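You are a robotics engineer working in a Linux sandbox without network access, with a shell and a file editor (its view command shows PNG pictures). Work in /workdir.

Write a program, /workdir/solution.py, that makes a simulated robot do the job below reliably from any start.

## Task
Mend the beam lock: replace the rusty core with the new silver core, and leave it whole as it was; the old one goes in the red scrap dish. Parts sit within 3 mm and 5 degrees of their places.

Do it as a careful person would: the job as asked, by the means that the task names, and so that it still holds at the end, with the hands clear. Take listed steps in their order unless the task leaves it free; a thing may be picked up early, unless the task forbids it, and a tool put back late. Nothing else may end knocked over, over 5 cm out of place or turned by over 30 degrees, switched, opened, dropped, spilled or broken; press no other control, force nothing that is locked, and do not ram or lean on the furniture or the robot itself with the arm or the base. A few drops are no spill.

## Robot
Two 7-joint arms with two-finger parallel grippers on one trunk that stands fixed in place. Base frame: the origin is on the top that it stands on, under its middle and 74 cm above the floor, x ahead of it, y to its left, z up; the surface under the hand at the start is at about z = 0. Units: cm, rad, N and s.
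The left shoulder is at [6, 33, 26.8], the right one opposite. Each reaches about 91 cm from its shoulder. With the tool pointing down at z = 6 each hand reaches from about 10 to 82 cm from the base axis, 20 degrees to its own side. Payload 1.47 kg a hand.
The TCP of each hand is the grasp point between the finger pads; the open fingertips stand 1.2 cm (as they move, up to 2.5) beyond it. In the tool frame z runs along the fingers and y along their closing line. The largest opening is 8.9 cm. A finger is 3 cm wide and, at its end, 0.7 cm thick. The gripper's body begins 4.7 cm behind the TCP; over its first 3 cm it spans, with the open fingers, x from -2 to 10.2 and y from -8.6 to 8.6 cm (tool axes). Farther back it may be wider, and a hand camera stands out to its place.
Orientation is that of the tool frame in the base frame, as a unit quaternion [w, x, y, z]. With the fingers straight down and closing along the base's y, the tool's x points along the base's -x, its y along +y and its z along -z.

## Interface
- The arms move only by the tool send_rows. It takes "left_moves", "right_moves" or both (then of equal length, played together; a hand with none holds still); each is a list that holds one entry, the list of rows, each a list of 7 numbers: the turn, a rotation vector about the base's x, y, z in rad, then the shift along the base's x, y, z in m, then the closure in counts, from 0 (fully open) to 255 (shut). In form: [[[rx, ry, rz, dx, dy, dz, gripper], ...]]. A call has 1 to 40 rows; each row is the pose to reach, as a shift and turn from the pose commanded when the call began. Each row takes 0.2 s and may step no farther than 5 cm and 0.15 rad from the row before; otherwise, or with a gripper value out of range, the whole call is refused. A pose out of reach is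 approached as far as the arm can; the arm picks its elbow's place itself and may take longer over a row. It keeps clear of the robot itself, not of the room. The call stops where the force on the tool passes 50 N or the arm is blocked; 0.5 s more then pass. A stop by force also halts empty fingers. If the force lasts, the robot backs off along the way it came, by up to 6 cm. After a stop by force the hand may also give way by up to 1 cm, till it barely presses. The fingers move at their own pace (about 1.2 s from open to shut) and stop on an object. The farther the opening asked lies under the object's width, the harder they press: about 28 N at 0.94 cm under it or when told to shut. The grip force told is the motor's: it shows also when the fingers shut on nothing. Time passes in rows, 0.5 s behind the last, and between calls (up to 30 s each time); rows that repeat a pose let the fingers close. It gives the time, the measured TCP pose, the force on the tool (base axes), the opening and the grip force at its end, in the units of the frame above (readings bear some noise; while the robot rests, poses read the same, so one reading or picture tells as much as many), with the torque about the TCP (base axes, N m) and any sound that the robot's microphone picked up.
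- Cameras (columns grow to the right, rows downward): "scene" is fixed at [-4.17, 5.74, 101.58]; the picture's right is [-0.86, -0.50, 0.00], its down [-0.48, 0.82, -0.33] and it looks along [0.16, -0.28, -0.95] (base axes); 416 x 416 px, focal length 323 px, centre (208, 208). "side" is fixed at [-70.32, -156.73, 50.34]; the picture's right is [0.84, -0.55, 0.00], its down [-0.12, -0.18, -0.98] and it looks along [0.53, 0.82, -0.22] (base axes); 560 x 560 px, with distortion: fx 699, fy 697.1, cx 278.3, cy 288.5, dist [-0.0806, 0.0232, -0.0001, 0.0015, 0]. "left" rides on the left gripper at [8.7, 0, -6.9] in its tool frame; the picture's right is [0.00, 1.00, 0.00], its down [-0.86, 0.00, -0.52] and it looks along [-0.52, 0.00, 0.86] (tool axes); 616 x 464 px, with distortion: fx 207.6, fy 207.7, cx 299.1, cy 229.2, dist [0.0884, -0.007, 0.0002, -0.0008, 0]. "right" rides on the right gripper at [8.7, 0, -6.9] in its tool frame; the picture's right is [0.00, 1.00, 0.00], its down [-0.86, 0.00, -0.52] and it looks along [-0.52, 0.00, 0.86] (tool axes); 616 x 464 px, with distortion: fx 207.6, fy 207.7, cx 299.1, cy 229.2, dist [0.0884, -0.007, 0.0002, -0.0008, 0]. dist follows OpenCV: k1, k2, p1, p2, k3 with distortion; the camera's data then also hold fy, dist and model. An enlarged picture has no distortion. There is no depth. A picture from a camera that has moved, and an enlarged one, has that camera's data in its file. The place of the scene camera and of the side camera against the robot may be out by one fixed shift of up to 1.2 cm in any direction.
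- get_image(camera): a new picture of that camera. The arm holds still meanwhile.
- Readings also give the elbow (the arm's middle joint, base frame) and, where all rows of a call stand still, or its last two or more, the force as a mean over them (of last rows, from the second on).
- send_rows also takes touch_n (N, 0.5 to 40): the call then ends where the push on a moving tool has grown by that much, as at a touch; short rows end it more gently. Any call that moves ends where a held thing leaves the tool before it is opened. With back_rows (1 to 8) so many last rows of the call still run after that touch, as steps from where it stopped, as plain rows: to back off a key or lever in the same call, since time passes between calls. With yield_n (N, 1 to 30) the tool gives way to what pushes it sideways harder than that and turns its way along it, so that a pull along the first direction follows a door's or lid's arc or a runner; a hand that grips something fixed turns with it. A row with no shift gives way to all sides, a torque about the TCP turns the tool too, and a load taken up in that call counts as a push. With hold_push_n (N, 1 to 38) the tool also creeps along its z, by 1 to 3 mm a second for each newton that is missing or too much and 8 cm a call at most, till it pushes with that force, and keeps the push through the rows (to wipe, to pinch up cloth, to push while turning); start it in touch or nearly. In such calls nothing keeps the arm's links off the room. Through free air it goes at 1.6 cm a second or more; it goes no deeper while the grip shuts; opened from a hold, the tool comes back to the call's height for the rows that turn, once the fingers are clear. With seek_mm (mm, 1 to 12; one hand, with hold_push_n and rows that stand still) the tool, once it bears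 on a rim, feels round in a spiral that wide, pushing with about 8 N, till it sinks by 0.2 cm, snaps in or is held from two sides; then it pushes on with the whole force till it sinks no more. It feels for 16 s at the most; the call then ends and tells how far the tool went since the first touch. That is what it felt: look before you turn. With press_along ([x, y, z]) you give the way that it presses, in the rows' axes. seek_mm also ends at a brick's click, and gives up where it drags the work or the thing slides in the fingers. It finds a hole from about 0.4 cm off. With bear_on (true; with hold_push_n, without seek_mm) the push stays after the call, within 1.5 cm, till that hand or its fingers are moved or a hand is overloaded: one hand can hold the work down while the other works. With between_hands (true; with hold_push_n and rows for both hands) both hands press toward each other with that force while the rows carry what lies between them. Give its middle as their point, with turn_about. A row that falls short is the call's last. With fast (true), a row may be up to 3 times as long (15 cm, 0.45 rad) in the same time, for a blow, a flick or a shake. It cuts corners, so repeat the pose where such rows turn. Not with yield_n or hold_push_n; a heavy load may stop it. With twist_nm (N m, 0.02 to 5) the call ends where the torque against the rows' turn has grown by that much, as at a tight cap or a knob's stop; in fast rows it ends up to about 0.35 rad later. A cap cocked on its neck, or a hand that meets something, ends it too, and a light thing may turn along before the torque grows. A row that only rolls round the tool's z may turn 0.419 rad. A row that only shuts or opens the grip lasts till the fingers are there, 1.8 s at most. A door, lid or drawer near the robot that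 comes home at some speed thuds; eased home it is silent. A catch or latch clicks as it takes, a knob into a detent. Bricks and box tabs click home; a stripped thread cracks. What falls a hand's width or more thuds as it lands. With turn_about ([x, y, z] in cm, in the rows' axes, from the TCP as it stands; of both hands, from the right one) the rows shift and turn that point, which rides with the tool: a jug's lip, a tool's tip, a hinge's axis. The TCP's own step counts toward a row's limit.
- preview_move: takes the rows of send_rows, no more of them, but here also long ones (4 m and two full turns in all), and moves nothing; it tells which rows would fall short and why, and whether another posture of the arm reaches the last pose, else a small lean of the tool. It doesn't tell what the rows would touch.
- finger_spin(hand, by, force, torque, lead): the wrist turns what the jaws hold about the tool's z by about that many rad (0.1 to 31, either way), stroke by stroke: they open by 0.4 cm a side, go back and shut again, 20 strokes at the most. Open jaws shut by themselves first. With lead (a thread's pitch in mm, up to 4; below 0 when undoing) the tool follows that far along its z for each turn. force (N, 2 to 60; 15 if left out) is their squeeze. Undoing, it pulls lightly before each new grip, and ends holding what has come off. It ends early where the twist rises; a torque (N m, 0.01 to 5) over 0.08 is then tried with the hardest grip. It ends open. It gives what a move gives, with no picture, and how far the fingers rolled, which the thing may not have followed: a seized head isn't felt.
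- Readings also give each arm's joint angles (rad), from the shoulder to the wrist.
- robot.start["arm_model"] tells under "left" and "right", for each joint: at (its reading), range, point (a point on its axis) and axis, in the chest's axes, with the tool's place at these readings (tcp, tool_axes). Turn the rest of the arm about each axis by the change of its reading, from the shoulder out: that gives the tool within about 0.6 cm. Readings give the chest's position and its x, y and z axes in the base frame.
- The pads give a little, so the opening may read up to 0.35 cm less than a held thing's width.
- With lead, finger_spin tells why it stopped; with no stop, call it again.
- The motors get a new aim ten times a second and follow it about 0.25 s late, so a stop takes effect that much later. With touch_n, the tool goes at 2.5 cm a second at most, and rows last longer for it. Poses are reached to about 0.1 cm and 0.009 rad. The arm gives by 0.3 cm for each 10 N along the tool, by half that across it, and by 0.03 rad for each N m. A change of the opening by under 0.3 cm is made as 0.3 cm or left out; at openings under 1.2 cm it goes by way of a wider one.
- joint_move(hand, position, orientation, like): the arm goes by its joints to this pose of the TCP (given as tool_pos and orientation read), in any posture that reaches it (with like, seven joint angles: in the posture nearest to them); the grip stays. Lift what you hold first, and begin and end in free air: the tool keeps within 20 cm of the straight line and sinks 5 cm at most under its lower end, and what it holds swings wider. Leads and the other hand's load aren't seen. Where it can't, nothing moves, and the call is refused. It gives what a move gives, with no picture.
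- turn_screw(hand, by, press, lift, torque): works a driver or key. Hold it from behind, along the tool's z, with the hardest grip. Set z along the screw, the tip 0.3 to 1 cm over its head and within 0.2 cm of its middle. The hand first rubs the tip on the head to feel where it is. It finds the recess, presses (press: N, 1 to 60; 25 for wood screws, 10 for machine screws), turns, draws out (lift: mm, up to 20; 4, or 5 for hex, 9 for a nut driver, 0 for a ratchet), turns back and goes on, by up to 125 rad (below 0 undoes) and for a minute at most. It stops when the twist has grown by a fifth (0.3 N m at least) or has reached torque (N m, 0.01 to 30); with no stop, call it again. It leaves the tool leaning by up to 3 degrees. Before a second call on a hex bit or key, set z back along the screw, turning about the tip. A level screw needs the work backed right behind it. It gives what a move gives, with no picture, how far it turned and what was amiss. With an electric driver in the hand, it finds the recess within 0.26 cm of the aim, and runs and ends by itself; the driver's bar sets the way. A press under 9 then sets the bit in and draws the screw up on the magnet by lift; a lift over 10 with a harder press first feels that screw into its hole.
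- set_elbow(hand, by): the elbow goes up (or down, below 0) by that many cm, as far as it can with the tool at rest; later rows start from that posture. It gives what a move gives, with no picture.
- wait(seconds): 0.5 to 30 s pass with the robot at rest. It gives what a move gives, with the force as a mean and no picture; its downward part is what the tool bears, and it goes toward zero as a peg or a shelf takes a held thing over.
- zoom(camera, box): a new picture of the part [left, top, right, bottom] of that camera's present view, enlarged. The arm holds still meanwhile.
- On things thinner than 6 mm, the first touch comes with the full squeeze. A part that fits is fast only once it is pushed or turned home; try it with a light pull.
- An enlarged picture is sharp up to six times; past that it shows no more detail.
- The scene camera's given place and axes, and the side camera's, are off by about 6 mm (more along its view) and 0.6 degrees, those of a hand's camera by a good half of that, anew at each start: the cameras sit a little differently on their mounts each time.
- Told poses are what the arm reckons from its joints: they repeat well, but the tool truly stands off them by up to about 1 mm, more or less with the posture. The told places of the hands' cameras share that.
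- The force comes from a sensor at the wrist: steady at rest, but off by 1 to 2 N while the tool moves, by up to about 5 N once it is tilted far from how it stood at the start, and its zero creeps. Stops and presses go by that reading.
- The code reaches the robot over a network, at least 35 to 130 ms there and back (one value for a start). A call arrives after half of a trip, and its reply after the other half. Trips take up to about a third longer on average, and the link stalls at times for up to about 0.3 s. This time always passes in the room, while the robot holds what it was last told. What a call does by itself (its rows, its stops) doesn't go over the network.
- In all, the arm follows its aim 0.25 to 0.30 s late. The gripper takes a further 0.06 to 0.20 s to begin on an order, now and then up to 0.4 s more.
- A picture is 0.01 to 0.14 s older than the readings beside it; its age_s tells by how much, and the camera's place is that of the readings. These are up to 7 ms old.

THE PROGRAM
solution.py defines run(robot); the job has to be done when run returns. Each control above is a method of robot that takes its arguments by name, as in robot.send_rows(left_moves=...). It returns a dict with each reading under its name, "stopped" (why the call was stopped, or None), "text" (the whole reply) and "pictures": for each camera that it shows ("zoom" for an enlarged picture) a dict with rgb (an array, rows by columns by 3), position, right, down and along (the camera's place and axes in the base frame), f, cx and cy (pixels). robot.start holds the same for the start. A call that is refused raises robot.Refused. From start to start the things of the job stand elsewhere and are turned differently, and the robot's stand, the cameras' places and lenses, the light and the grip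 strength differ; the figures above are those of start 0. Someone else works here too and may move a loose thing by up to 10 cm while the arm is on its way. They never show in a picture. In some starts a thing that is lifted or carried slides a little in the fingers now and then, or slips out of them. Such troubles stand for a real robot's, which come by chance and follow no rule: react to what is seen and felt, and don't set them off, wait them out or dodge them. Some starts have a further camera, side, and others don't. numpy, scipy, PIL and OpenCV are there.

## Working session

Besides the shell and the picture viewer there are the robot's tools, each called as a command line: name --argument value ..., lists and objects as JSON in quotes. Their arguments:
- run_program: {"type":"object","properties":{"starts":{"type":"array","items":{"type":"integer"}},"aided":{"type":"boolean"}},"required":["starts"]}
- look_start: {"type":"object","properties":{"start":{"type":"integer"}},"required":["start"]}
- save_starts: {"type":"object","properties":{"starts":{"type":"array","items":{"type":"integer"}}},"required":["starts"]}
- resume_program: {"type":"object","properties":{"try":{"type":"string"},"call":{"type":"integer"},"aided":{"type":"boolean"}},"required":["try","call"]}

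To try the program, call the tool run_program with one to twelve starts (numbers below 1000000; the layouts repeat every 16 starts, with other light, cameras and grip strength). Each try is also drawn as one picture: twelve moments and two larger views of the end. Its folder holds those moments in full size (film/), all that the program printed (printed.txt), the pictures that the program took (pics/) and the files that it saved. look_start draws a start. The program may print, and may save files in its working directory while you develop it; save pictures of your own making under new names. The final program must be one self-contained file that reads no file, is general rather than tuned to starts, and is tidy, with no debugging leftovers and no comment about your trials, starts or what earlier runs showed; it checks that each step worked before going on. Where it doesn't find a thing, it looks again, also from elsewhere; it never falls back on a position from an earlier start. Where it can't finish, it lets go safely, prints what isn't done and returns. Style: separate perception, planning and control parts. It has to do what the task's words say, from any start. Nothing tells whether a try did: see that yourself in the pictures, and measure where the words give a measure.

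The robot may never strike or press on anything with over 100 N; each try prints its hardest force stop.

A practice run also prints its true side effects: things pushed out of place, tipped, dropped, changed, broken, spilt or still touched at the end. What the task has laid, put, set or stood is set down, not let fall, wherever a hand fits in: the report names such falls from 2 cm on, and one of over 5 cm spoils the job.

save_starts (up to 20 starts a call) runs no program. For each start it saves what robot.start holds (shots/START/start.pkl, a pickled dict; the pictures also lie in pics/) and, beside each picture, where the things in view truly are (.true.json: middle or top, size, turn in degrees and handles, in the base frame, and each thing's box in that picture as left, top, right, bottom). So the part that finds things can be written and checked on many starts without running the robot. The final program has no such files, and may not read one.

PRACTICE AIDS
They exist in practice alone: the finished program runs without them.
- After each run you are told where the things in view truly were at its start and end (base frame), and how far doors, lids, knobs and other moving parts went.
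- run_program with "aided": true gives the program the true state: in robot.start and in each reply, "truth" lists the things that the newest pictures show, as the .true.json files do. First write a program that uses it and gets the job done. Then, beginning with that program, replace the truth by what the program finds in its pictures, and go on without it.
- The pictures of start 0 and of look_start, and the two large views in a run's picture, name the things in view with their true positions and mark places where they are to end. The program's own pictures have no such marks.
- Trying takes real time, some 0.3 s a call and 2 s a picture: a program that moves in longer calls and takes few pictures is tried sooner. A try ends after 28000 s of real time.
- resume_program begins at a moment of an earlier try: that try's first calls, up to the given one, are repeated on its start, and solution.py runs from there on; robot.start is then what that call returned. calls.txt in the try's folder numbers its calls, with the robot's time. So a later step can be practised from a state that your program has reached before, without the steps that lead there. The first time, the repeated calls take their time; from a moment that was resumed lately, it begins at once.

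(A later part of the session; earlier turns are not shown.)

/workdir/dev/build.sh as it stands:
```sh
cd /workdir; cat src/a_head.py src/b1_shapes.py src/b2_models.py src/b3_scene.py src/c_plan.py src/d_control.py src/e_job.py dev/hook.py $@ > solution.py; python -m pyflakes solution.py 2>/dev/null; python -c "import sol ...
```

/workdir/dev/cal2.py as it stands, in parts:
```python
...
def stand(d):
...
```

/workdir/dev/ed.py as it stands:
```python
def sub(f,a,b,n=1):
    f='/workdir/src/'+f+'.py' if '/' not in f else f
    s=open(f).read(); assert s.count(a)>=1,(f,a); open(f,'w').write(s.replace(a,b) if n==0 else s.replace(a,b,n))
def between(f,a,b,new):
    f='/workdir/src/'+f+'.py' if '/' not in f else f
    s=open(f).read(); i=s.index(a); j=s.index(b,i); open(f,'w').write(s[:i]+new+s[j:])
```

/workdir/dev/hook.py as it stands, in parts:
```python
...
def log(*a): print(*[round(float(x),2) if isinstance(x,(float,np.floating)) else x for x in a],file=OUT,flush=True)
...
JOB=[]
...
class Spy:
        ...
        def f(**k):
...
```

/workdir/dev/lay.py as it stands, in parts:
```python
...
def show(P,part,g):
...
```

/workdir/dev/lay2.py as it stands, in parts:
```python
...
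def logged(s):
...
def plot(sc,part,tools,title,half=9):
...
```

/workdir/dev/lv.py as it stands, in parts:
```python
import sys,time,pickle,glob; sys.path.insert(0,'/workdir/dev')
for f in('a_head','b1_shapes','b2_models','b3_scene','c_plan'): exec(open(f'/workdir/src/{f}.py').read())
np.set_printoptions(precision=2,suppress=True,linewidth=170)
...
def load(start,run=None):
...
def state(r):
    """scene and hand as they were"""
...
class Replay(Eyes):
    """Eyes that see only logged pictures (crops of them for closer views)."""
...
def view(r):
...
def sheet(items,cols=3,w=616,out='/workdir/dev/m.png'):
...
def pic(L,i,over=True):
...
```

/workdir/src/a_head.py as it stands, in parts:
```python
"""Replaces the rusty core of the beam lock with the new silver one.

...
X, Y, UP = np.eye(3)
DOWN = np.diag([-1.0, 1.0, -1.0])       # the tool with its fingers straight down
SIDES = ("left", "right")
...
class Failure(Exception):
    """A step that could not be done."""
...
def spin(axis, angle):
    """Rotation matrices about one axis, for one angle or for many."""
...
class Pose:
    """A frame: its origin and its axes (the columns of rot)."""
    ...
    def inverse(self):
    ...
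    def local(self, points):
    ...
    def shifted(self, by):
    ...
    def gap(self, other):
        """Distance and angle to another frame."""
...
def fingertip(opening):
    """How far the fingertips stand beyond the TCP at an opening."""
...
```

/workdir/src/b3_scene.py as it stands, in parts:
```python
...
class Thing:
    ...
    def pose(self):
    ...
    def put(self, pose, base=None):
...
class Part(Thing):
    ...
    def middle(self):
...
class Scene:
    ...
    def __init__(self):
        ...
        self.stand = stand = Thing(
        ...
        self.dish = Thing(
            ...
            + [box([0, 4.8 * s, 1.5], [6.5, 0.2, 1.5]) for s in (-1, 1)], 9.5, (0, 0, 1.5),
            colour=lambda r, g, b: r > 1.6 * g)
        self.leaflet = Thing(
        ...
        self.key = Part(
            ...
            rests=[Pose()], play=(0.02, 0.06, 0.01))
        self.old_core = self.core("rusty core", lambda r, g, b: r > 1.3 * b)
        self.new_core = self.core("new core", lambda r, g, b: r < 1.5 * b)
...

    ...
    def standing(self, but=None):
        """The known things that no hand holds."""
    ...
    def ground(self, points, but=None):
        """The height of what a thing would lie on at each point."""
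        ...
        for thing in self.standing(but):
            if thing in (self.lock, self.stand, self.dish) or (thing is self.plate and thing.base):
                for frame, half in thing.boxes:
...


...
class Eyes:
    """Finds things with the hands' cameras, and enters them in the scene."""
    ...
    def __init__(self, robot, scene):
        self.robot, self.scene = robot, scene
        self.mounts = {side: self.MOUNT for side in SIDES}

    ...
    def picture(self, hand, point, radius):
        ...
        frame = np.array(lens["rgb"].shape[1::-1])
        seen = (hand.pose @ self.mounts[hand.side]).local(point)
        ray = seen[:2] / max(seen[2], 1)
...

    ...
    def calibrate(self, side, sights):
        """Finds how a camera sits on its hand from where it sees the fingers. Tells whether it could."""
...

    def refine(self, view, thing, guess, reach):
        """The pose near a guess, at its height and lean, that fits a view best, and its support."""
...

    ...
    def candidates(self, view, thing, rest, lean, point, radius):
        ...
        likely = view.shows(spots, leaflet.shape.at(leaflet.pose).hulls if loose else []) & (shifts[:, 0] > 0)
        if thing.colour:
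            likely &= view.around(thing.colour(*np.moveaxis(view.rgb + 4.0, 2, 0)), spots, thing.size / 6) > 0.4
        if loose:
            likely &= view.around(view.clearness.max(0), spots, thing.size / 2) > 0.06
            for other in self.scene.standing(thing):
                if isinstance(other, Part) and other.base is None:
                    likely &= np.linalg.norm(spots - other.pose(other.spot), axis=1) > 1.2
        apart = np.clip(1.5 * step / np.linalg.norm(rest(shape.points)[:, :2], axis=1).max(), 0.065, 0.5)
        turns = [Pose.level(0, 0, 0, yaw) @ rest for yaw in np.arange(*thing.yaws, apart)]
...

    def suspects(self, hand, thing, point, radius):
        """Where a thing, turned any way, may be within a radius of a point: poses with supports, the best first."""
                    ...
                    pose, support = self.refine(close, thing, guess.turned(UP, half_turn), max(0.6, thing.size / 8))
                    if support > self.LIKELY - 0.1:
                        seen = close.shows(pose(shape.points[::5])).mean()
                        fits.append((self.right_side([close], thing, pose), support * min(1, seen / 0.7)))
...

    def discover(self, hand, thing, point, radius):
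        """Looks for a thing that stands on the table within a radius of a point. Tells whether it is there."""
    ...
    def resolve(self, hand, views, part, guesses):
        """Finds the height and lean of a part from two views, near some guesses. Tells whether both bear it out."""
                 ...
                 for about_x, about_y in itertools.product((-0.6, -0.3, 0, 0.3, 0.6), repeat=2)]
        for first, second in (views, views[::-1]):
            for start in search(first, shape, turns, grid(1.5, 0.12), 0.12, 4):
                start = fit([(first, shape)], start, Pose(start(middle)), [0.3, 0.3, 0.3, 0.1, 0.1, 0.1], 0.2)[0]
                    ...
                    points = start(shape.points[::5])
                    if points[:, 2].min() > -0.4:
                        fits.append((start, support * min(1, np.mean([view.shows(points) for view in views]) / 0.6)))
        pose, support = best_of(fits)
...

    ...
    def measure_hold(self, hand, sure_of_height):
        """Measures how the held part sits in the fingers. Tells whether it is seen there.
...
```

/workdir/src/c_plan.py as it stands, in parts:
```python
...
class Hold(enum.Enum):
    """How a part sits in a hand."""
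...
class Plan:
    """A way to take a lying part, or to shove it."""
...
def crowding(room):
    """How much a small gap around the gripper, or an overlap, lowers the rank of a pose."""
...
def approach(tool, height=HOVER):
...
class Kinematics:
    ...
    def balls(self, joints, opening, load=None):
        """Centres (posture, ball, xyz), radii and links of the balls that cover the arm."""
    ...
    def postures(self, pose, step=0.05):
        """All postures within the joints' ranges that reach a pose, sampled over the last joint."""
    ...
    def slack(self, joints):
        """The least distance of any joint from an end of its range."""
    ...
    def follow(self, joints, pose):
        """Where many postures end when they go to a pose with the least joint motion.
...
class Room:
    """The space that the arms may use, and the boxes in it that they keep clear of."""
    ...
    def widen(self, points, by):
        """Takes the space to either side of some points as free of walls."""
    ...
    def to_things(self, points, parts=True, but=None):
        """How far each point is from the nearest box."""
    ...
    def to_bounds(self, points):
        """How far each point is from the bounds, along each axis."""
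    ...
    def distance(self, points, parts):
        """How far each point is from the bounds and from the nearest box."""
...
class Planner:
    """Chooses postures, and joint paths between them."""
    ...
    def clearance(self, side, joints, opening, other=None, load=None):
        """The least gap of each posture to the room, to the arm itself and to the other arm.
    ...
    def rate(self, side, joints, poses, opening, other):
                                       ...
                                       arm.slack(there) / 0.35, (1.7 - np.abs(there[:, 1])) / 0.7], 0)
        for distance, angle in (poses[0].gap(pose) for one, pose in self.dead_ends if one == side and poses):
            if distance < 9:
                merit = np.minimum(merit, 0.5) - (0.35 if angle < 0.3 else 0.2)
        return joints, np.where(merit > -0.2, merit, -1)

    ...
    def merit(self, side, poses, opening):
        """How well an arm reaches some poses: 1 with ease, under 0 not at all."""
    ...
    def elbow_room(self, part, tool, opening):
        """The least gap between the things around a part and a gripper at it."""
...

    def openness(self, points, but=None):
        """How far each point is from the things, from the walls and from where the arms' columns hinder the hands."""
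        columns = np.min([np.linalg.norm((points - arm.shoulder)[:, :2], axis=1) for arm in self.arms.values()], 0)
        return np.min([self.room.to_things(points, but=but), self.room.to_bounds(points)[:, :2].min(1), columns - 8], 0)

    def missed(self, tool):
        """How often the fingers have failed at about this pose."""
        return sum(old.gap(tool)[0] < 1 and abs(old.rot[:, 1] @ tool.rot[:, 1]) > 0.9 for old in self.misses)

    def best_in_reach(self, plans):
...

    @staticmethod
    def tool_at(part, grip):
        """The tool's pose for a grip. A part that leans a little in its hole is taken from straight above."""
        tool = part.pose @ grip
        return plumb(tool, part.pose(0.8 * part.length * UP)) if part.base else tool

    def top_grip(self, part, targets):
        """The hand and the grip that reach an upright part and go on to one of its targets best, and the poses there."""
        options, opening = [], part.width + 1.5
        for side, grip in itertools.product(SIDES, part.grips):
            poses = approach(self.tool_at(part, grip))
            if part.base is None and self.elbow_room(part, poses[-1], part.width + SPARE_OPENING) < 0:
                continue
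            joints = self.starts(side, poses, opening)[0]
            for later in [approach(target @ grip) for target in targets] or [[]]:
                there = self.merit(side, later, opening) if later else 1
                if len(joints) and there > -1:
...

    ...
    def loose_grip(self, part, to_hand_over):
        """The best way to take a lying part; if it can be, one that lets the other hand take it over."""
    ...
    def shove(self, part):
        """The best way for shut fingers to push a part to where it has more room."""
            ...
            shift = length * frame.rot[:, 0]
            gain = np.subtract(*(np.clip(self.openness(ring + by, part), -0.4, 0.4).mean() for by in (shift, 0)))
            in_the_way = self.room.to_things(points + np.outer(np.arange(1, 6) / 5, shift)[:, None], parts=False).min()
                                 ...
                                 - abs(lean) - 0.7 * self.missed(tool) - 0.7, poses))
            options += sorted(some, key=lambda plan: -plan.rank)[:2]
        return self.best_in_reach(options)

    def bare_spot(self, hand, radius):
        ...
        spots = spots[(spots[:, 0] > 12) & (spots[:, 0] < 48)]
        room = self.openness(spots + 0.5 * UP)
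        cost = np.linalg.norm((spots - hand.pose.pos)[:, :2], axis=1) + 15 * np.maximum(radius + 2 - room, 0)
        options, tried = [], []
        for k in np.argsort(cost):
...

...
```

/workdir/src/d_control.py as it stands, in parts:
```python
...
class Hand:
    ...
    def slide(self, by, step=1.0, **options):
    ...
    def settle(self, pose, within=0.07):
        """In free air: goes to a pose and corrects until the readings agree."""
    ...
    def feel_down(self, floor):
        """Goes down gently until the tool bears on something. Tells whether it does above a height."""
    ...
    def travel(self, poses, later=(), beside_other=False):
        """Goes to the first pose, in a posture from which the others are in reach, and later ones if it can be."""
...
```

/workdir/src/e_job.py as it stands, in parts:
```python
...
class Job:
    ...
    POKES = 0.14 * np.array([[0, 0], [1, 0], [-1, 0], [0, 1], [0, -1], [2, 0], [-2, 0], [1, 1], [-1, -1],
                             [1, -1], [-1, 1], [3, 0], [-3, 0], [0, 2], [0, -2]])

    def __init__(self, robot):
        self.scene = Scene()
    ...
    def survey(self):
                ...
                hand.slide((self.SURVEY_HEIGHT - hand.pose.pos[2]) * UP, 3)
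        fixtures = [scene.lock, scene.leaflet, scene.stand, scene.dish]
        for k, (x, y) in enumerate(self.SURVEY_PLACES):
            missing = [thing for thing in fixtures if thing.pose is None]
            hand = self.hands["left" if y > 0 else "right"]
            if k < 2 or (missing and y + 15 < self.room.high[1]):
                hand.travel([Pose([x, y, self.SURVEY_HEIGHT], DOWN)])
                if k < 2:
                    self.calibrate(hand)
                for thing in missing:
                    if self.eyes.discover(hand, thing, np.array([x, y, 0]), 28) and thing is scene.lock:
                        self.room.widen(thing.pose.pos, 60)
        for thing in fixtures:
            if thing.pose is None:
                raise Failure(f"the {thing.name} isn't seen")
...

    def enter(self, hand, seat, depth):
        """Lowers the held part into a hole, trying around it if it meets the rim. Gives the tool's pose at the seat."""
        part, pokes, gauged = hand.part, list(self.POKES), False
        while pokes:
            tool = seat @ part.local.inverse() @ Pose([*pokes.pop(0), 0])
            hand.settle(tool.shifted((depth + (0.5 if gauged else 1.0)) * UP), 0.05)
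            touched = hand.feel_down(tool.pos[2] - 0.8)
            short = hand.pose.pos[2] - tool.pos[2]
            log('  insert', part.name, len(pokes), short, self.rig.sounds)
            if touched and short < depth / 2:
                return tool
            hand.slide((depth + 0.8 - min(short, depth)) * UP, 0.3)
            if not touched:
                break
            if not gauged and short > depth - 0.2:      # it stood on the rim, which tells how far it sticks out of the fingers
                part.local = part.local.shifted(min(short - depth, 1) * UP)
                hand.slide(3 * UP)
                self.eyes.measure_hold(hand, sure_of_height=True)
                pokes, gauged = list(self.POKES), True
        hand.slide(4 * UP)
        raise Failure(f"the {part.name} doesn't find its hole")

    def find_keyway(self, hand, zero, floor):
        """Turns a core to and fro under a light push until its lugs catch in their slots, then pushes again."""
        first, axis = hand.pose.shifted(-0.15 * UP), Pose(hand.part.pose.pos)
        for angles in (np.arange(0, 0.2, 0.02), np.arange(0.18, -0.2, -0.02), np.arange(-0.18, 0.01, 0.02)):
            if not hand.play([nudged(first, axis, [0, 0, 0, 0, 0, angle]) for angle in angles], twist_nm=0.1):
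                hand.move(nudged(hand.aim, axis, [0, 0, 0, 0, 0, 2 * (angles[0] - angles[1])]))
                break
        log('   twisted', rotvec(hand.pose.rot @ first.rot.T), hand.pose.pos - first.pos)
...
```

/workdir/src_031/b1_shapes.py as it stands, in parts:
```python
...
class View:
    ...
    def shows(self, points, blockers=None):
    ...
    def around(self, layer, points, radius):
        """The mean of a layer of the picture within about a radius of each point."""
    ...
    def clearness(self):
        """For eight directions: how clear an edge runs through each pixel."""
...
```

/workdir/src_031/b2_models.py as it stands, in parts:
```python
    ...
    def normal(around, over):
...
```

```bash
cd /workdir; cp -r src src_033; cd dev; cat > x.py <<'E'
from ed import *
# colours
sub('b3_scene','colour=lambda r, g, b: r > 1.6 * g)','colour=lambda r, g, b: r > 1.3 * g)')
sub('b3_scene','lambda r, g, b: r > 1.3 * b)','lambda r, g, b: r > 1.5 * b)')
sub('b3_scene','''        if thing.colour:
            likely &= view.around(thing.colour(*np.moveaxis(view.rgb + 4.0, 2, 0)), spots, thing.size / 6) > 0.4
        if loose:
            likely &= view.around(view.clearness.max(0), spots, thing.size / 2) > 0.06
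            for other in self.scene.standing(thing):
                if isinstance(other, Part) and other.base is None:
                    likely &= np.linalg.norm(spots - other.pose(other.spot), axis=1) > 1.2
''','''        likely &= self.has_colour(view, thing, spots)
        if loose:
            likely &= view.around(view.clearness.max(0), spots, thing.size / 2) > 0.06
''')
sub('b3_scene','''    def refine(self, view''','''    @staticmethod
    def has_colour(view, thing, spots):
        """Whether a view shows a thing's colour at each of some places where its spot may be."""
        if not thing.colour:
            return np.ones(len(spots), bool)
        radius = thing.size / (6 if isinstance(thing, Part) else 3)
        return view.around(thing.colour(*np.moveaxis(view.rgb + 4.0, 2, 0)), spots, radius) > 0.4

    def may_be(self, views, thing, pose):
        """Whether what some views show at a pose has a thing's colour, and is not another part that is known there."""
        spot = pose([thing.spot])
        return (any(view.shows(spot)[0] and self.has_colour(view, thing, spot)[0] for view in views)
                and not any(other.shape is thing.shape and np.linalg.norm(other.pose(other.spot) - spot) < 1
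                            for other in self.scene.standing(thing)))

    def refine(self, view''')
sub('b3_scene','''                    if support > self.LIKELY - 0.1:
''','''                    if support > self.LIKELY - 0.1 and self.may_be([close], thing, pose):
''')
sub('b3_scene','''                    if points[:, 2].min() > -0.4:
''','''                    if points[:, 2].min() > -0.4 and self.may_be(views, part, start):
''')
sub('b3_scene','(thing is self.plate and thing.base)','(thing is self.plate and thing.upright)')
sub('b3_scene','''        for first, second in (views, views[::-1]):
''','''        turns += [Pose(guesses[0](middle), spin(UP, yaw) @ spin(Y, slope) @ part.rests[0].rot) @ Pose(middle).inverse()
                  for yaw in np.arange(32) * np.pi / 16 for slope in (-0.5, -0.25, 0, 0.25, 0.5)]
        for first, second in (views, views[::-1]):
''')
E
python x.py; cat > x.py <<'E'
from lv import *
L=load(230)
for i in (67,79,92):
    e=Replay(L,i); t=time.time(); r=L[i]; s=e.suspects(e.hand,e.scene.new_core,r['point'],(r['radius']-1.5)/1.2)
    print(i,[(round(b,2),a([0,0,1.6])) for a,b in s[:3]],time.time()-t)
for i in (90,134,176):
    e=Replay(L,i); t=time.time(); n=L[i]['notes'][0]
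    print(i,e.resolve(e.hand,[view(L[i]),view(L[i+1])],e.scene.new_core,[Pose(*n['pose'])]),e.scene.new_core.pose and e.scene.new_core.middle,time.time()-t)
E
python x.py
```

```text
67 [(np.float64(0.49), array([ 26.21, -10.8 ,   0.87])), (np.float64(0.48), array([ 26.17, -10.96,   1.16])), (np.float64(0.46), array([ 26.21, -10.86,   0.87]))] 9.06655502319336
79 [(np.float64(0.79), array([ 26.01, -10.82,   1.76]))] 0.910179615020752
92 [(np.float64(0.58), array([ 26.35, -10.87,   0.85])), (np.float64(0.56), array([ 26.35, -10.87,   0.85])), (np.float64(0.49), array([ 25.55, -10.55,   1.62]))] 8.43470311164856
90 True [ 26.17 -10.87   1.4 ] 5.647695541381836
134 True [ 26.17 -10.85   1.41] 6.625412702560425
176 True [ 26.24 -10.86   1.28] 6.435796499252319
```

```bash
cd /workdir/dev; cat lay.py | head -30; cat > x.py <<'E'
from lay2 import *
L=load(235); i=max(k for k,r in enumerate(L) if any(n['name']=='rusty core' and n['support']>.5 for n in r['notes']))
r=L[i]; sc,hand,by=state(r); room=Room(sc); room.widen(sc.lock.pose.pos,60); P=Planner(pickle.load(open(f'/workdir/shots/{235%16}/start.pkl','rb')),room)
part=sc.old_core; part.put(Pose(*max([n for n in r['notes']],key=lambda n:n['support'])['pose'])); print(part.middle,part.pose.rot[:,2])
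keep=[]; orig=P.best_in_reach; P.best_in_reach=lambda plans:(keep.extend(plans),orig(keep))[1]
g=P.loose_grip(part,False)
for p in sorted(keep,key=lambda p:-p.rank)[:24]: print(round(p.rank,2),p.hold.name,p.poses[1].rot[:,2],p.poses[1].rot[:,0],[round(P.merit(s,p.poses,p.opening),2) for s in SIDES])
sheet([plot(sc,part,[(g.poses[1],g.opening)],show(P,part,g),20),pic(L,i-1,False)],2,500)
E
python x.py
```

```text
from lv import *
import json
def layout(s):
    T={}
    for f in glob.glob(f'/workdir/shots/{s}/pics/*.true.json'):
        d=json.load(open(f))
        for t in (d if isinstance(d,list) else d.get('things',d)): T[t['name']]=t
    sc=Scene(); start=pickle.load(open(f'/workdir/shots/{s}/start.pkl','rb'))
    for th in (sc.lock,sc.stand,sc.dish,sc.leaflet):
        t=T.get(NAMES[th.name])
        if t is None: print('missing',s,th.name); t=dict(centre=[100,0,0],yaw=0)
        p=Pose.level(*t['centre'][:2],0,np.radians(t['yaw']))
        th.put(p@Pose([0,-9.65,0]) if th is sc.leaflet else p)
    room=Room(sc); room.widen(sc.lock.pose.pos,60)
    return sc,Planner(start,room),T
def lie(part,x,y,head,z=0,rest=0):
    p=Pose.level(0,0,z,head)@part.rests[rest]; part.put(p); part.put(p.shifted((np.array([x,y,0])-part.middle)*[1,1,0]))
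def show(P,part,g):
    if not g.side: return 'NONE'
    tool=g.poses[1]
    return f"{g.rank:.2f} {g.side} {g.hold.name if g.hold else 'shove '+str(g.poses[2].pos-tool.pos)} open {g.opening:.1f} lean {np.arccos(-tool.rot[2,2].clip(-1,1)):.2f} skew {np.degrees(np.arcsin(abs(tool.rot[:,1]@part.pose.rot[:,2]).clip(0,1))):.0f} off {(tool.pos-part.middle)[:2]} room {P.elbow_room(part,tool,g.opening):.2f}"
if __name__=='__main__':
  for s in range(16):
    sc,P,T=layout(s); t=T.get('new silver core')
    if not t: print(s,'no core'); continue
    for part,sock in ((sc.key,sc.key.berth),(sc.pin,sc.pin.berth)): part.put(sock.seats[0],sc.stand)
    sc.plate.put(None); sc.old_core.put(None)
    for d in (-90,90):
        lie(sc.new_core,*t['centre'][:2],np.radians(t['yaw']+d),0.9*(t['centre'][2]>1.3)); t0=time.time()
        print(s,t['centre'],t['tilt'],show(P,sc.new_core,P.loose_grip(sc.new_core,True)),round(time.time()-t0,1))
[ 12.54 -42.3    0.9 ] [ 0.87 -0.47  0.15]
0.31 END [ 0.  0. -1.] [-0.88  0.48  0.  ] [np.float64(-1.0), np.float64(-1.0)]
0.21 END [ 0.  0. -1.] [ 0.88 -0.48  0.  ] [np.float64(-1.0), np.float64(-1.0)]
-0.04 BODY [ 0.  0. -1.] [-0.88  0.48  0.  ] [np.float64(-1.0), np.float64(-1.0)]
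-0.15 BODY [ 0.  0. -1.] [ 0.88 -0.48  0.  ] [np.float64(-1.0), np.float64(-0.08)]
-0.34 BODY [ 0.  0. -1.] [-0.77  0.64  0.  ] [np.float64(-1.0), np.float64(-1.0)]
-0.34 BODY [ 0.  0. -1.] [-0.95  0.3   0.  ] [np.float64(-1.0), np.float64(-1.0)]
-0.35 BODY [ 0.  0. -1.] [-0.99  0.11  0.  ] [np.float64(-1.0), np.float64(-1.0)]
-0.36 BODY [ 0.  0. -1.] [-1.   -0.09  0.  ] [np.float64(-1.0), np.float64(-0.08)]
-0.36 BODY [ 0.  0. -1.] [-0.96 -0.28  0.  ] [np.float64(-1.0), np.float64(-0.17)]
-0.37 BODY [ 0.  0. -1.] [-0.89 -0.46  0.  ] [np.float64(-1.0), np.float64(-1.0)]
-0.37 BODY [ 0.  0. -1.] [-0.64 -0.77  0.  ] [np.float64(-1.0), np.float64(-1.0)]
-0.37 BODY [ 0.  0. -1.] [-0.78 -0.63  0.  ] [np.float64(-1.0), np.float64(-1.0)]
-0.37 BODY [ 0.  0. -1.] [0.78 0.63 0.  ] [np.float64(-1.0), np.float64(-1.0)]
-0.42 BODY [ 0.  0. -1.] [0.64 0.77 0.  ] [np.float64(-1.0), np.float64(-1.0)]
-0.44 BODY [ 0.  0. -1.] [ 0.95 -0.3   0.  ] [np.float64(-1.0), np.float64(-0.01)]
-0.45 BODY [ 0.  0. -1.] [ 0.99 -0.11  0.  ] [np.float64(-1.0), np.float64(0.01)]
-0.45 BODY [ 0.38 -0.21 -0.9 ] [-0.79  0.43 -0.43] [np.float64(-1.0), np.float64(-1.0)]
-0.46 BODY [ 0.  0. -1.] [1.   0.09 0.  ] [np.float64(-1.0), np.float64(-0.08)]
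-0.46 BODY [ 0.  0. -1.] [0.96 0.28 0.  ] [np.float64(-1.0), np.float64(-0.17)]
-0.47 BODY [ 0.  0. -1.] [0.89 0.46 0.  ] [np.float64(-1.0), np.float64(-1.0)]
-0.55 BODY [ 0.38 -0.21 -0.9 ] [ 0.79 -0.43  0.43] [np.float64(-1.0), np.float64(-1.0)]
-0.56 BODY [ 0.  0. -1.] [-0.63  0.78  0.  ] [np.float64(-1.0), np.float64(-1.0)]
-0.57 BODY [ 0.  0. -1.] [ 0.77 -0.64  0.  ] [np.float64(-1.0), np.float64(-0.0)]
-0.59 BODY [ 0.  0. -1.] [-0.48 -0.88  0.  ] [np.float64(-1.0), np.float64(-0.08)]
```

View /workdir/dev/m.png

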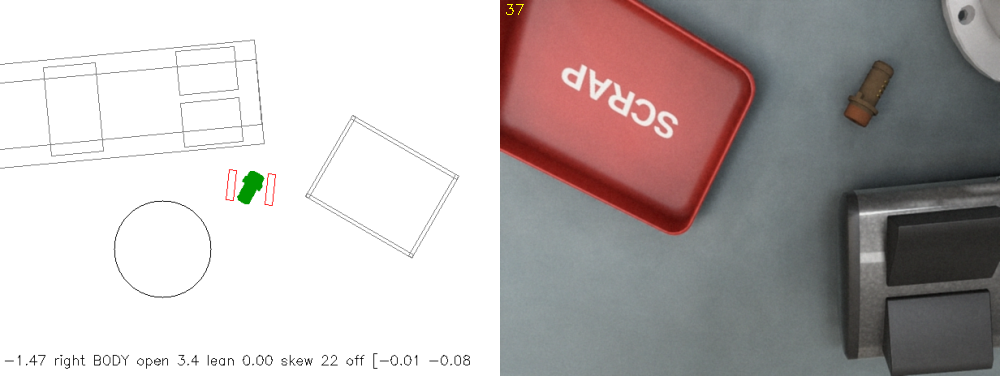

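```bash
cd /workdir/dev; cat >> x.py <<'E'
print()
for p in sorted(keep,key=lambda p:-p.rank)[24:]:
    if p.poses[1].rot[2,2]>-0.99: print(round(p.rank,2),p.hold.name,p.poses[1].rot[:,2],p.poses[1].rot[:,0],[round(float(P.merit(s,p.poses,p.opening)),2) for s in SIDES])
for lean in (0.3,0.5,0.8):
  for d in range(0,360,30):
    R=spin(UP,np.radians(d)); ms=[]
    for h in (0,np.pi):
        tool=Pose(part.middle*[1,1,0]+.3*UP,R@spin(Y,lean)@spin(UP,h)@DOWN)@Pose([0,0,-2.5]); ms.append(max(P.merit(s,approach(tool),3) for s in SIDES))
    if max(ms)>0.1: print(lean,d,tool.rot[:,2],np.array(ms))
E
python x.py | tail -n +26
```

```text
-0.71 BODY [-0.38  0.21 -0.9 ] [-0.79  0.43  0.43] [-1.0, -1.0]
-0.86 BODY [ 0.63 -0.34 -0.7 ] [ 0.61 -0.33  0.72] [-1.0, -1.0]
-1.25 BODY [ 0.63 -0.34 -0.7 ] [-0.61  0.33 -0.72] [-1.0, -1.0]
-2.94 BODY [-0.38  0.21 -0.9 ] [ 0.79 -0.43 -0.43] [-1.0, 0.07]
0.3 240 [ 0.15  0.26 -0.96] [-0.02  0.19]
0.8 270 [ 0.    0.72 -0.7 ] [ 0.34 -1.  ]
```

```bash
cd /workdir/dev; head -4 x.py > y.py; cat >> y.py <<'E'
arm=P.arms['right']; print(arm.low,arm.high)
for lean in (0.3,0.5,0.8):
  for d in (240,270,300,330):
    R=spin(UP,np.radians(d))
    for h in (0,np.pi/2,np.pi,-np.pi/2):
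        tool=Pose(part.middle*[1,1,0]+.3*UP,R@spin(Y,lean)@spin(UP,h)@DOWN)@Pose([0,0,-2.5]); J=arm.postures(tool,0.1)
        if not len(J): continue
        c=P.clearance('right',J,3)/5; s=arm.slack(J)/.35; f=(arm.follow(J,tool)[1]-1.5)/7
        cen,rad,links=arm.balls(J,3); body=(links>1)&(rad>1.6); rm=(room.distance(cen[:,body],False)-rad[body]).min(1)
        k=np.min([c,s,f],0).argmax(); print(lean,d,round(h,1),'clear %.2f slack %.2f free %.2f room %.1f'%(c[k],s[k],f[k],rm[k]),J[k])
E
python y.py | tail -n +2 | awk '$5>0.0' | head -40
```

```text
0.3 240 3.1 clear 0.21 slack 0.57 free 0.93 room 1.3 [ 0.35 -1.06 -1.45  2.96  2.08 -0.92 -1.05]
0.3 240 -1.6 clear 0.34 slack 0.82 free 0.58 room 0.9 [ 1.99 -0.09  2.73  2.83 -2.77 -0.53  1.75]
0.3 270 1.6 clear 0.09 slack 0.27 free 0.42 room 0.2 [ 0.94 -0.26 -2.08  2.74  2.96 -0.56 -0.95]
0.3 270 -1.6 clear 0.09 slack 0.18 free 0.43 room 0.2 [ 0.98 -0.24 -2.13  2.74  2.99 -0.56  2.15]
0.3 300 1.6 clear 0.26 slack 0.79 free 1.13 room 1.6 [ 0.85 -1.21 -1.57  2.88  1.99 -1.22 -0.05]
0.3 300 -1.6 clear 0.26 slack 0.77 free 1.12 room 1.6 [ 0.3   1.22 -1.56  2.89 -1.97 -1.25  0.15]
0.5 240 0 clear 0.02 slack 0.06 free 0.91 room 1.7 [-1.53 -0.42  0.06  3.14  0.4   0.88 -2.85]
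0.5 240 -1.6 clear 0.13 slack 1.23 free 0.93 room 0.3 [-1.24  0.33 -0.47  2.7  -2.62 -0.69  1.45]
0.5 300 1.6 clear 0.43 slack 0.59 free 1.13 room 1.1 [ 1.57 -0.45 -2.49  2.55  2.85 -0.76 -1.15]
0.5 300 -1.6 clear 0.43 slack 0.49 free 1.16 room 1.1 [ 1.62 -0.44 -2.54  2.54  2.88 -0.75  1.95]
0.8 240 0 clear 0.08 slack 0.72 free 0.15 room 0.2 [-0.11 -0.26 -1.65  2.91  0.06  0.96 -2.75]
0.8 270 0 clear 0.34 slack 0.60 free 0.52 room 0.8 [ 0.11  0.45 -1.31  2.75  0.62  1.24  2.85]
```

```bash
cd /workdir/dev; cat > z1.py <<'E'
from ed import *
between('c_plan','    def openness(self','    def missed(self','''    def openness(self, points, but=None):
        """How far each point is from the things and from the walls."""
        return np.minimum(self.room.to_things(points, but=but), self.room.to_bounds(points)[:, :2].min(1))

    def cramp(self, points):
        """How far each point lies within the zone around an arm's column where the hands are hindered."""
        return np.max([15 - np.linalg.norm((points - arm.shoulder)[..., :2], axis=-1) for arm in self.arms.values()], 0).clip(0)

''')
between('c_plan','            gain = np.subtract(','            options += sorted(','''            gain = np.subtract(*(np.clip(self.openness(ring + by, part), -0.4, 0.4).mean() - 0.1 * self.cramp(middle + by)
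                                 for by in (shift, 0)))
            in_the_way = self.room.to_things(points + np.outer(np.arange(1, 6) / 5, shift)[:, None], parts=False).min()
            if gain < 0.02 or in_the_way < -0.35 or self.room.scene.ground((middle + shift)[None], part)[0] < lowest - 1.3:
                continue
            for sideways, ahead in ((0, 0), (-0.3, 0), (0.3, 0), (0, 0.35)):
                back, some = (frame.local(points) @ [1, 0, -ahead]).min() - 0.3, []
                for quarters, aside, height in itertools.product(range(4), (0, -0.6, 0.6), (0.1, 0.5 * (middle[2] - lowest))):
                    half = (0.8, 1.5) if quarters % 2 else (1.7, 0.6)       # of the fingertips, along the way and across it
                    tips = [back - half[0], aside, height + ahead * half[0] + abs(sideways) * half[1]]
                    tool = (frame @ Pose(tips, spin(X, sideways) @ spin(Y, ahead) @ spin(UP, quarters * np.pi / 2) @ DOWN)
                            @ Pose([0, 0, -fingertip(0)]))
                    room = min(self.elbow_room(part, tool.shifted(share * shift), 0) for share in (0, 0.5, 1))
                    rank = (crowding(room) + gain + min(in_the_way, 0) + 0.1 * (quarters % 2) - 0.3 * abs(aside)
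                            - abs(sideways) - ahead - 0.7 * self.missed(tool) - 0.7)
                    some.append(Plan(rank, approach(tool) + [tool.shifted(shift + 0.3 * frame.rot[:, 0])]))
    ''')
sub('c_plan','''        room = self.openness(spots + 0.5 * UP)
        cost = np.linalg.norm((spots - hand.pose.pos)[:, :2], axis=1) + 15 * np.maximum(radius + 2 - room, 0)
''','''        lack = np.maximum(radius + 2 - self.openness(spots + 0.5 * UP), self.cramp(spots))
        cost = np.linalg.norm((spots - hand.pose.pos)[:, :2], axis=1) + 15 * lack
''')
sub('c_plan','''        for distance, angle in (poses[0].gap(pose) for one, pose in self.dead_ends if one == side and poses):
            if distance < 9:
                merit = np.minimum(merit, 0.5) - (0.35 if angle < 0.3 else 0.2)
''','''        for pose in (pose for one, pose in self.dead_ends if one == side and poses):
            distance, angle = poses[0].gap(pose)
            if distance < 9 and poses[0].rot[:, 2] @ pose.rot[:, 2] > 0.97:
                merit = np.minimum(merit, 0.5) - (0.35 if angle < 0.3 else 0.2)
''')
E
python z1.py; sed -n '/def shove/,/def bare_spot/p' ../src/c_plan.py | tail -8; head -3 x.py > y.py; cat >> y.py <<'E'
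part=sc.old_core; part.put(Pose(*max([n for n in r['notes']],key=lambda n:n['support'])['pose']))
t=time.time(); h=P.shove(part); print(show(P,part,h),time.time()-t,h.side and P.merit(h.side,h.poses,0))
E
python y.py; python lg2.py
```

```text
                    room = min(self.elbow_room(part, tool.shifted(share * shift), 0) for share in (0, 0.5, 1))
                    rank = (crowding(room) + gain + min(in_the_way, 0) + 0.1 * (quarters % 2) - 0.3 * abs(aside)
                            - abs(sideways) - ahead - 0.7 * self.missed(tool) - 0.7)
                    some.append(Plan(rank, approach(tool) + [tool.shifted(shift + 0.3 * frame.rot[:, 0])]))
                options += sorted(some, key=lambda plan: -plan.rank)[:2]
        return self.best_in_reach(options)

    def bare_spot(self, hand, radius):
-0.88 right shove [2.8 0.  0. ] open 0.0 lean 0.30 skew 60 off [-2.71 -0.73] room 0.92 6.630902051925659 0.3905763373690818
199 rusty core [ 21.55 -36.01   0.94] -1.39 right BODY open 4.4 lean 0.00 skew 66 off [-0.02 -0.66] room 0.21 
     -1.27 right shove [5.3 0.  0. ] open 0.0 lean 0.00 skew 68 off [-2.82 -0.6 ] room 0.41 6.1
198 new core [37.68 15.28  0.96] NONE 
     -1.03 left shove [-5.3  0.   0. ] open 0.0 lean 0.30 skew 80 off [2.75 1.33] room 0.36 7.9
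195 ring pin [32.81 -1.79  0.28] -1.22 left BODY open 5.0 lean 0.00 skew 76 off [-0.01  0.28] room -0.09 
     -1.96 left shove [0.  2.8 0. ] open 0.0 lean 0.30 skew 10 off [-0.13 -4.26] room 0.13 6.4
196 rusty core [ 14.03 -14.78   6.38] -0.05 left BODY open 2.9 lean 0.00 skew 0 off [0.24 0.05] room 0.33 
     -0.41 left shove [-1.37  5.12  0.  ] open 0.0 lean 0.00 skew 53 off [ 0.75 -2.81] room 0.36 5.5
195 ring pin [26.95 15.42  0.26] -0.27 left END open 1.2 lean 0.00 skew 0 off [0.85 1.73] room 0.01 
     -0.76 left shove [-1.37 -5.12  0.  ] open 0.0 lean 0.00 skew 11 off [1.69 3.99] room 0.21 7.7
193 rusty core [ 16.06 -29.08   1.61] -0.46 left BODY open 2.2 lean 0.45 skew 0 off [0.53 0.22] room 1.52 
     -0.61 left shove [1.37 5.12 0.  ] open 0.0 lean 0.30 skew 0 off [ 0.17 -2.16] room 0.55 9.7
```

```bash
cd /workdir/dev; cat > z1.py <<'E'
from ed import *
between('e_job','    def enter(self','    def find_keyway','''    def enter(self, hand, seat, depth):
        """Lowers the held part into a hole. Gives the tool's pose at the seat.

        Where the part meets the rim, it is tried around there; where it jams part way, at other leans."""
        part, pokes, gauged, jammed = hand.part, [(aside, 0) for aside in self.POKES], False, False
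        while pokes:
            aside, lean = pokes.pop(0)
            tool = seat @ Pose(part.local.pos, spin(Y, lean) @ part.local.rot).inverse() @ Pose([*aside, 0])
            hand.settle(tool.shifted((depth + (0.5 if gauged else 1.0)) * UP), 0.05)
            touched = hand.feel_down(tool.pos[2] - 0.8)
            short = hand.pose.pos[2] - tool.pos[2]
            log('  insert', part.name, len(pokes), aside, lean, short, self.rig.sounds)
            if touched and short < depth / 2:
                return tool
            hand.slide((depth + 0.8 - min(short, depth)) * UP, 0.3)
            if not touched:
                break
            if not jammed and short < depth - 0.5:
                pokes, jammed = [(aside, lean) for lean in self.LEANS] + pokes, True
            elif not gauged and short > depth - 0.2:    # the rim tells how far the part sticks out of the fingers
                part.local = part.local.shifted(min(short - depth, 1) * UP)
                hand.slide(3 * UP)
                self.eyes.measure_hold(hand, sure_of_height=True)
                pokes, gauged, jammed = [(aside, 0) for aside in self.POKES], True, False
        hand.slide(4 * UP)
        hand.hold = Hold.BODY       # it is to be set down and taken anew
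        raise Failure(f"the {part.name} doesn't find its hole")

''')
sub('e_job','''[0, 2], [0, -2]])
''','''[0, 2], [0, -2]])
    LEANS = (0.09, -0.09, 0.18, -0.18)
''')
between('e_job','        fixtures = [scene.lock','        for thing in fixtures:','''        fixtures = [scene.lock, scene.leaflet, scene.stand, scene.dish]
        for place in self.SURVEY_PLACES:
            x, y = place + self.planner.random.normal(0, 3, 2) * bool(self.mishaps)
            missing = [thing for thing in fixtures if thing.pose is None]
            hand = self.hands["left" if place[1] > 0 else "right"]
            if hand.side not in self.eyes.mounts or (missing and y + 15 < self.room.high[1]):
                hand.travel([Pose([x, y, self.SURVEY_HEIGHT], DOWN)])
                if hand.side not in self.eyes.mounts:
                    self.calibrate(hand)
                for thing in missing:
                    if self.eyes.discover(hand, thing, np.array([x, y, 0]), 28) and thing is scene.lock:
                        self.room.widen(thing.pose.pos, 60)
''')
sub('b3_scene','self.mounts = {side: self.MOUNT for side in SIDES}','self.mounts = {}      # how the cameras sit on their hands, once that is measured')
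sub('b3_scene','seen = (hand.pose @ self.mounts[hand.side]).local(point)','seen = (hand.pose @ self.MOUNT).local(point)')
E
python z1.py; cat > force.py <<'E'

# forces rare branches
_mh=Eyes.measure_hold
def mh(s,hand,sure_of_height):
    ok=_mh(s,hand,sure_of_height); p=hand.part
    if p.name in('ring pin','key') and JOB[0].scene.new_core.base is JOB[0].scene.lock and not sure_of_height and p.name not in DONE:
        DONE.add(p.name); a=np.random.default_rng(CALLS[0]).choice([-0.13,0.13]); log('LEAN',a); p.local=Pose(p.local.pos,spin(Y,a)@p.local.rot)
    return ok
Eyes.measure_hold=mh; DONE=set()
_lg=Planner.loose_grip
def lg(s,part,ho):
    if 'shove' not in DONE:
        DONE.add('shove'); c=s.cramp; s.cramp=lambda p:np.clip(p[...,0]*0.2,0,99); h=s.shove(part); del s.cramp
        if h.side: h.rank=0; return h
    return _lg(s,part,ho)
Planner.loose_grip=lg
E
cd ..; sh dev/build.sh dev/force.py
```

```text
(no output)
```

run_program --starts '[224,228,15,233]' --aided true

```text
start 224: the program ran to its end; ended at 756 s after 527 calls; force stops 0; side effects: none; picture: runs/034_start224/film.png
truly, at the start (base frame, cm): carrier beam middle [23.3, -23.7, 4.2], turned -94.0 degrees; new silver core middle [19.4, 15.7, 0.9], turned 140.0 degrees; retaining plate middle [23.3, -23.7, 8.1], turned -94.0 degrees; ring pin middle [26.1, -23.9, 8.5], turned -94.0 degrees; blue key middle [23.3, -23.7, 8.8], turned -94.0 degrees; rusty core middle [23.3, -23.7, 6.9], turned -94.0 degrees; scrap dish top [15.0, -55.0, 0.4], turned -97.0 degrees; beam lock leaflet middle [45.4, -29.0, 13.3], turned -102.0 degrees; red scrap dish middle [15.0, -55.0, 1.5], turned -97.0 degrees; core stand middle [19.2, 6.6, 1.2], turned -100.0 degrees
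truly, at the end (base frame, cm): carrier beam middle [23.3, -23.7, 4.2], turned -94.0 degrees; new silver core middle [23.3, -23.7, 6.9], turned 87.0 degrees; retaining plate middle [23.3, -23.7, 8.1], turned -94.0 degrees; ring pin middle [26.1, -23.8, 8.5], turned -94.0 degrees; blue key middle [23.3, -23.7, 8.8], turned -94.0 degrees; rusty core middle [14.9, -55.0, 2.0], turned 170.0 degrees; scrap dish top [15.0, -55.0, 0.4], turned -97.0 degrees; beam lock leaflet middle [45.4, -29.0, 13.3], turned -102.0 degrees
The new core is in the lock, the lock is whole again, and the rusty core is in the scrap dish.
 cpu 105

start 228: the program ran to its end; ended at 807 s after 578 calls; force stops 0; side effects: none; picture: runs/034_start228/film.png
truly, at the start (base frame, cm): carrier beam middle [13.6, -2.7, 4.2], turned -84.0 degrees; new silver core middle [24.5, 26.8, 1.8], turned -15.0 degrees; retaining plate middle [13.6, -2.7, 8.1], turned -84.0 degrees; ring pin middle [16.4, -2.5, 8.5], turned -84.0 degrees; blue key middle [13.6, -2.7, 8.8], turned -84.0 degrees; scrap dish top [18.8, -36.3, 0.4], turned -77.0 degrees; beam lock leaflet middle [43.6, -1.8, 13.3], turned -75.0 degrees
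truly, at the end (base frame, cm): carrier beam middle [13.6, -2.7, 4.2], turned -84.0 degrees; new silver core middle [13.6, -2.7, 6.9], turned 96.0 degrees; retaining plate middle [13.6, -2.7, 8.1], turned -84.0 degrees; ring pin middle [16.4, -2.4, 8.5], turned -84.0 degrees; blue key middle [13.6, -2.7, 8.8], turned -85.0 degrees; rusty core middle [18.8, -36.4, 2.0], turned -161.0 degrees; scrap dish top [18.8, -36.3, 0.4], turned -77.0 degrees
truly, parts that move: brown carton back bottom flap turns from 90 (shut) to 0 (open) degrees: 0 at the start, 0 to 0 on the way, 0 at the end; brown carton right bottom flap turns from 90 (shut) to 0 (open) degrees: -0 at the start, -0 to -0 on the way, -0 at the end; brown carton front bottom flap turns from 90 (shut) to 0 (open) degrees: 0 at the start, 0 to 0 on the way, 0 at the end; brown carton left bottom flap turns from 90 (shut) to 0 (open) degrees: 0 at the start, 0 to 0 on the way, 0 at the end
The new core is in the lock, the lock is whole again, and the rusty core is in the scrap dish.
 cpu 106

start 15: the program ran to its end; ended at 104 s after 73 calls; force stops 0; side effects: none; picture: runs/034_start15/film.png
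truly, at the start (base frame, cm): carrier beam middle [18.4, 6.0, 4.2], turned -77.0 degrees; new silver core middle [19.2, 43.4, 1.8], turned -32.0 degrees; retaining plate middle [18.4, 6.0, 8.1], turned -77.0 degrees; ring pin middle [21.1, 6.6, 8.5], turned -77.0 degrees; blue key middle [18.4, 6.0, 8.8], turned -77.0 degrees; scrap dish top [20.5, -27.7, 0.4], turned -71.0 degrees; beam lock leaflet middle [43.7, 10.8, 13.3], turned -103.0 degrees; core stand middle [18.7, 37.2, 1.2], turned -82.0 degrees; red scrap dish middle [20.5, -27.7, 1.5], turned -71.0 degrees
truly, at the end (base frame, cm): carrier beam middle [18.4, 6.0, 4.2], turned -77.0 degrees; new silver core middle [19.2, 43.4, 1.8], turned -32.0 degrees; retaining plate middle [18.4, 6.0, 8.1], turned -77.0 degrees; ring pin middle [21.1, 6.6, 8.5], turned -77.0 degrees; blue key middle [18.4, 6.0, 8.8], turned -77.0 degrees; scrap dish top [20.5, -27.7, 0.4], turned -71.0 degrees; beam lock leaflet middle [43.7, 10.8, 13.3], turned -103.0 degrees
Stopped because no hand reaches the key. Not done: take the key out; take the ring pin out; take the plate off; put the rusty core in the scrap dish; fit the new core; fit the plate; fit the ring pin; fit the key; take the hands away.
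  TROUBLE no hand reaches the key
  TROUBLE no hand reaches the key
  TROUBLE no hand reaches the key
  TROUBLE no hand reaches the key
  TROUBLE no hand reaches the key
  TROUBLE no hand reaches the key
  TROUBLE no hand reaches the key
  TROUBLE no hand reaches the key
  TROUBLE no hand reaches the key
  TROUBLE no hand reaches the key
  TROUBLE no hand reaches the key
  TROUBLE no hand reaches the key
  TROUBLE no hand reaches the key
  TROUBLE no hand reaches the key
  TROUBLE no hand reaches the key
 cpu 29

start 233: the program ran to its end; ended at 769 s after 537 calls; force stops 0; side effects: none; picture: runs/034_start233/film.png
truly, at the start (base frame, cm): carrier beam middle [16.5, -4.7, 4.2], turned -90.0 degrees; new silver core middle [18.1, 36.3, 0.9], turned -94.0 degrees; retaining plate middle [16.5, -4.7, 8.1], turned -90.0 degrees; ring pin middle [19.3, -4.7, 8.5], turned -90.0 degrees; blue key middle [16.5, -4.7, 8.8], turned -90.0 degrees; rusty core middle [16.5, -4.7, 6.9], turned -90.0 degrees; scrap dish top [20.6, -33.5, 0.4], turned -96.0 degrees; beam lock leaflet middle [41.4, 1.0, 13.3], turned -91.0 degrees; red scrap dish middle [20.6, -33.5, 1.5], turned -96.0 degrees; core stand middle [20.4, 26.1, 1.2], turned -70.0 degrees
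truly, at the end (base frame, cm): carrier beam middle [16.5, -4.6, 4.2], turned -90.0 degrees; new silver core middle [16.5, -4.6, 6.9], turned 89.0 degrees; retaining plate middle [16.5, -4.6, 8.1], turned -90.0 degrees; ring pin middle [19.3, -4.6, 8.5], turned -89.0 degrees; blue key middle [16.5, -4.7, 8.9], turned -91.0 degrees; rusty core middle [21.7, -31.6, 2.0], turned -6.0 degrees; scrap dish top [20.6, -33.5, 0.4], turned -96.0 degrees
The new core is in the lock, the lock is whole again, and the rusty core is in the scrap dish.
  TROUBLE the new core left the fingers
 cpu 90
```

```bash
cd /workdir; for s in 224 228 233; do grep -A7 'LEAN' runs/034_start$s/log.txt | grep 'LEAN\|insert' | cut -c1-100; grep -A1 'shoved\|pick' runs/034_start$s/log.txt | grep 'shoved\|pick'| cut -c1-110; done; tail -12 runs/025_start15/log.txt | cut -c1-150; cd dev; cat > y.py <<'E'
from lay2 import *
for s in range(16):
    sc,P=logged(s); out=[]
    for part in (sc.key,sc.pin):
        p=sc.stand.pose@part.berth.seats[0]
        out.append(f"{p.pos[:2]} {15-P.cramp(p.pos):.1f} "+str(np.array([[P.merit(side,approach(p@g),2) for g in part.grips] for side in SIDES]).ravel()))
    print(s,*out)
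E
python y.py
```

```text
LEAN -0.13
  insert ring pin 14 [0. 0.] 0 0.79 
LEAN -0.13
  insert key 14 [0. 0.] 0 0.92 
  pick right 0 [ 2.11 -0.55] skew 0.22 lean -1.0 0 None
   shoved [-5.16  1.38 -0.06] [-0.03  0.05 -0.06]
  pick right -0.04 [-0.02  0.15] skew 0.0 lean -1.0 2.9 Hold.BODY
  pick right 0.91 [ 0.19 -1.52] skew -0.0 lean -1.0 2.2 Hold.END
LEAN 0.13
  insert ring pin 14 [0. 0.] 0 1.57 
LEAN -0.13
  insert key 14 [0. 0.] 0 1.13 
  pick left 0 [ 3.5  -1.56] skew -0.52 lean -0.96 0 None
   shoved [-1.94  1.88  0.06] [ 0.07 -0.07  0.06]
  pick right -0.62 [-0.    0.22] skew -0.97 lean -1.0 4.38 Hold.BODY
  pick left 0.91 [1.53 0.08] skew -0.0 lean -1.0 2.2 Hold.END
LEAN 0.13
  insert ring pin 14 [0. 0.] 0 1.5 
LEAN 0.13
  insert key 14 [0. 0.] 0 0.26 
  pick left 0 [ 1.75 -1.56] skew -0.41 lean -0.96 0 None
   shoved [-1.37  2.41 -0.  ] [ 0.05 -0.01 -0.  ]
  pick left 0.88 [1.41 0.57] skew 0.0 lean -1.0 2.2 Hold.END
  pick right 0.27 [ 0.19 -1.52] skew -0.0 lean -1.0 2.2 Hold.END
right 16 39 0 6.4 -1.0 | right hand would fall short: row 1 (row 1: the arm would meet the other arm; short by 13.7 cm and 0.035 rad; no clear posture
right 16 39 0.5 6.4 -1.0 | right hand would fall short: row 1 (row 1: the arm would meet the robot's body; short by 10.3 cm and 0.297 rad; no clear po
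right 16 39 1 6.4 -1.0 | right hand would fall short: row 1 (row 1: the arm would meet the other arm; short by 7.5 cm and 0.384 rad; no clear posture 
right 16 39 1.5 6.4 -1.0 | right hand would fall short: row 1 (row 1: the arm would meet the robot's body; short by 9.5 cm and 0.244 rad; no clear pos
right 12 22 0 6.4 0.3 | every row is in reach
right 12 22 0.5 6.4 0.3 | every row is in reach
right 12 22 1 6.4 0.3 | every row is in reach
right 12 22 1.5 6.4 -1.0 | right hand would fall short: row 1 (row 1: the arm would meet the robot's body; short by 5.1 cm and 0.157 rad; no clear pos
right 12 44 0 6.4 -1.0 | right hand would fall short: row 1 (row 1: the arm would meet the other arm; short by 19.8 cm and 0.035 rad; no clear posture
right 12 44 0.5 6.4 -1.0 | right hand would fall short: row 1 (row 1: the arm would meet the other arm; short by 18.0 cm and 0.489 rad; no clear postu
right 12 44 1 6.4 -1.0 | right hand would fall short: row 1 (row 1: the arm would meet the other arm; short by 18.8 cm and 0.89 rad; no clear posture 
right 12 44 1.5 6.4 -1.0 | right hand would fall short: row 1 (row 1: the arm would meet the other arm; short by 25.6 cm and 0.593 rad; no clear postu
0 [16.64  3.6 ] 15.0 [1. 1. 1. 1.] [21.57  2.72] 15.0 [1. 1. 1. 1.]
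1 [17.71 43.06] 15.0 [ 0.59  0.3  -1.   -1.  ] [22.71 43.22] 15.0 [ 0.94  0.95 -1.   -1.  ]
2 [16.92  3.74] 15.0 [1. 1. 1. 1.] [21.86  4.48] 15.0 [1. 1. 1. 1.]
3 [17.1  15.87] 15.0 [1. 1. 1. 1.] [21.66 13.81] 15.0 [1. 1. 1. 1.]
4 [18.41 25.51] 14.5 [0.44 0.48 0.39 0.39] [23.39 25.11] 15.0 [0.92 0.92 1.   1.  ]
5 [14.97 46.21] 15.0 [ 0.68 -0.14 -1.   -1.  ] [19.95 45.8 ] 15.0 [ 0.92  0.6  -1.   -1.  ]
6 [18.72 24.98] 15.0 [0.56 0.57 0.5  0.5 ] [23.67 24.22] 15.0 [0.97 0.95 1.   1.  ]
7 [15.32 11.03] 15.0 [1. 1. 1. 1.] [20.3 11.4] 15.0 [1. 1. 1. 1.]
8 [19.31 12.32] 15.0 [1. 1. 1. 1.] [24.19 13.4 ] 15.0 [1. 1. 1. 1.]
9 [19.55 22.27] 15.0 [0.15 0.8  0.05 0.94] [24.25 23.96] 15.0 [0.86 1.   0.9  1.  ]
10 [17.72 45.02] 15.0 [ 0.76  0.49 -1.   -1.  ] [22.69 45.62] 15.0 [ 1.  1. -1. -1.]
11 [18.25  5.54] 15.0 [1. 1. 1. 1.] [23.21  4.94] 15.0 [1. 1. 1. 1.]
12 [14.18  2.97] 15.0 [0.52 0.52 0.52 0.52] [19.02  1.71] 15.0 [1. 1. 1. 1.]
13 [14.78 45.92] 15.0 [ 0.62 -1.   -1.   -1.  ] [19.7  45.04] 15.0 [ 0.87  0.4  -1.   -1.  ]
14 [16.27 23.17] 14.2 [-0.04  0.46 -0.12  0.33] [21.27 23.17] 15.0 [0.83 0.86 0.86 1.  ]
15 [17.01 33.69] 11.1 [-0.2 -0.2 -1.  -1. ] [21.96 34.4 ] 15.0 [0.67 0.67 0.45 0.45]
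```

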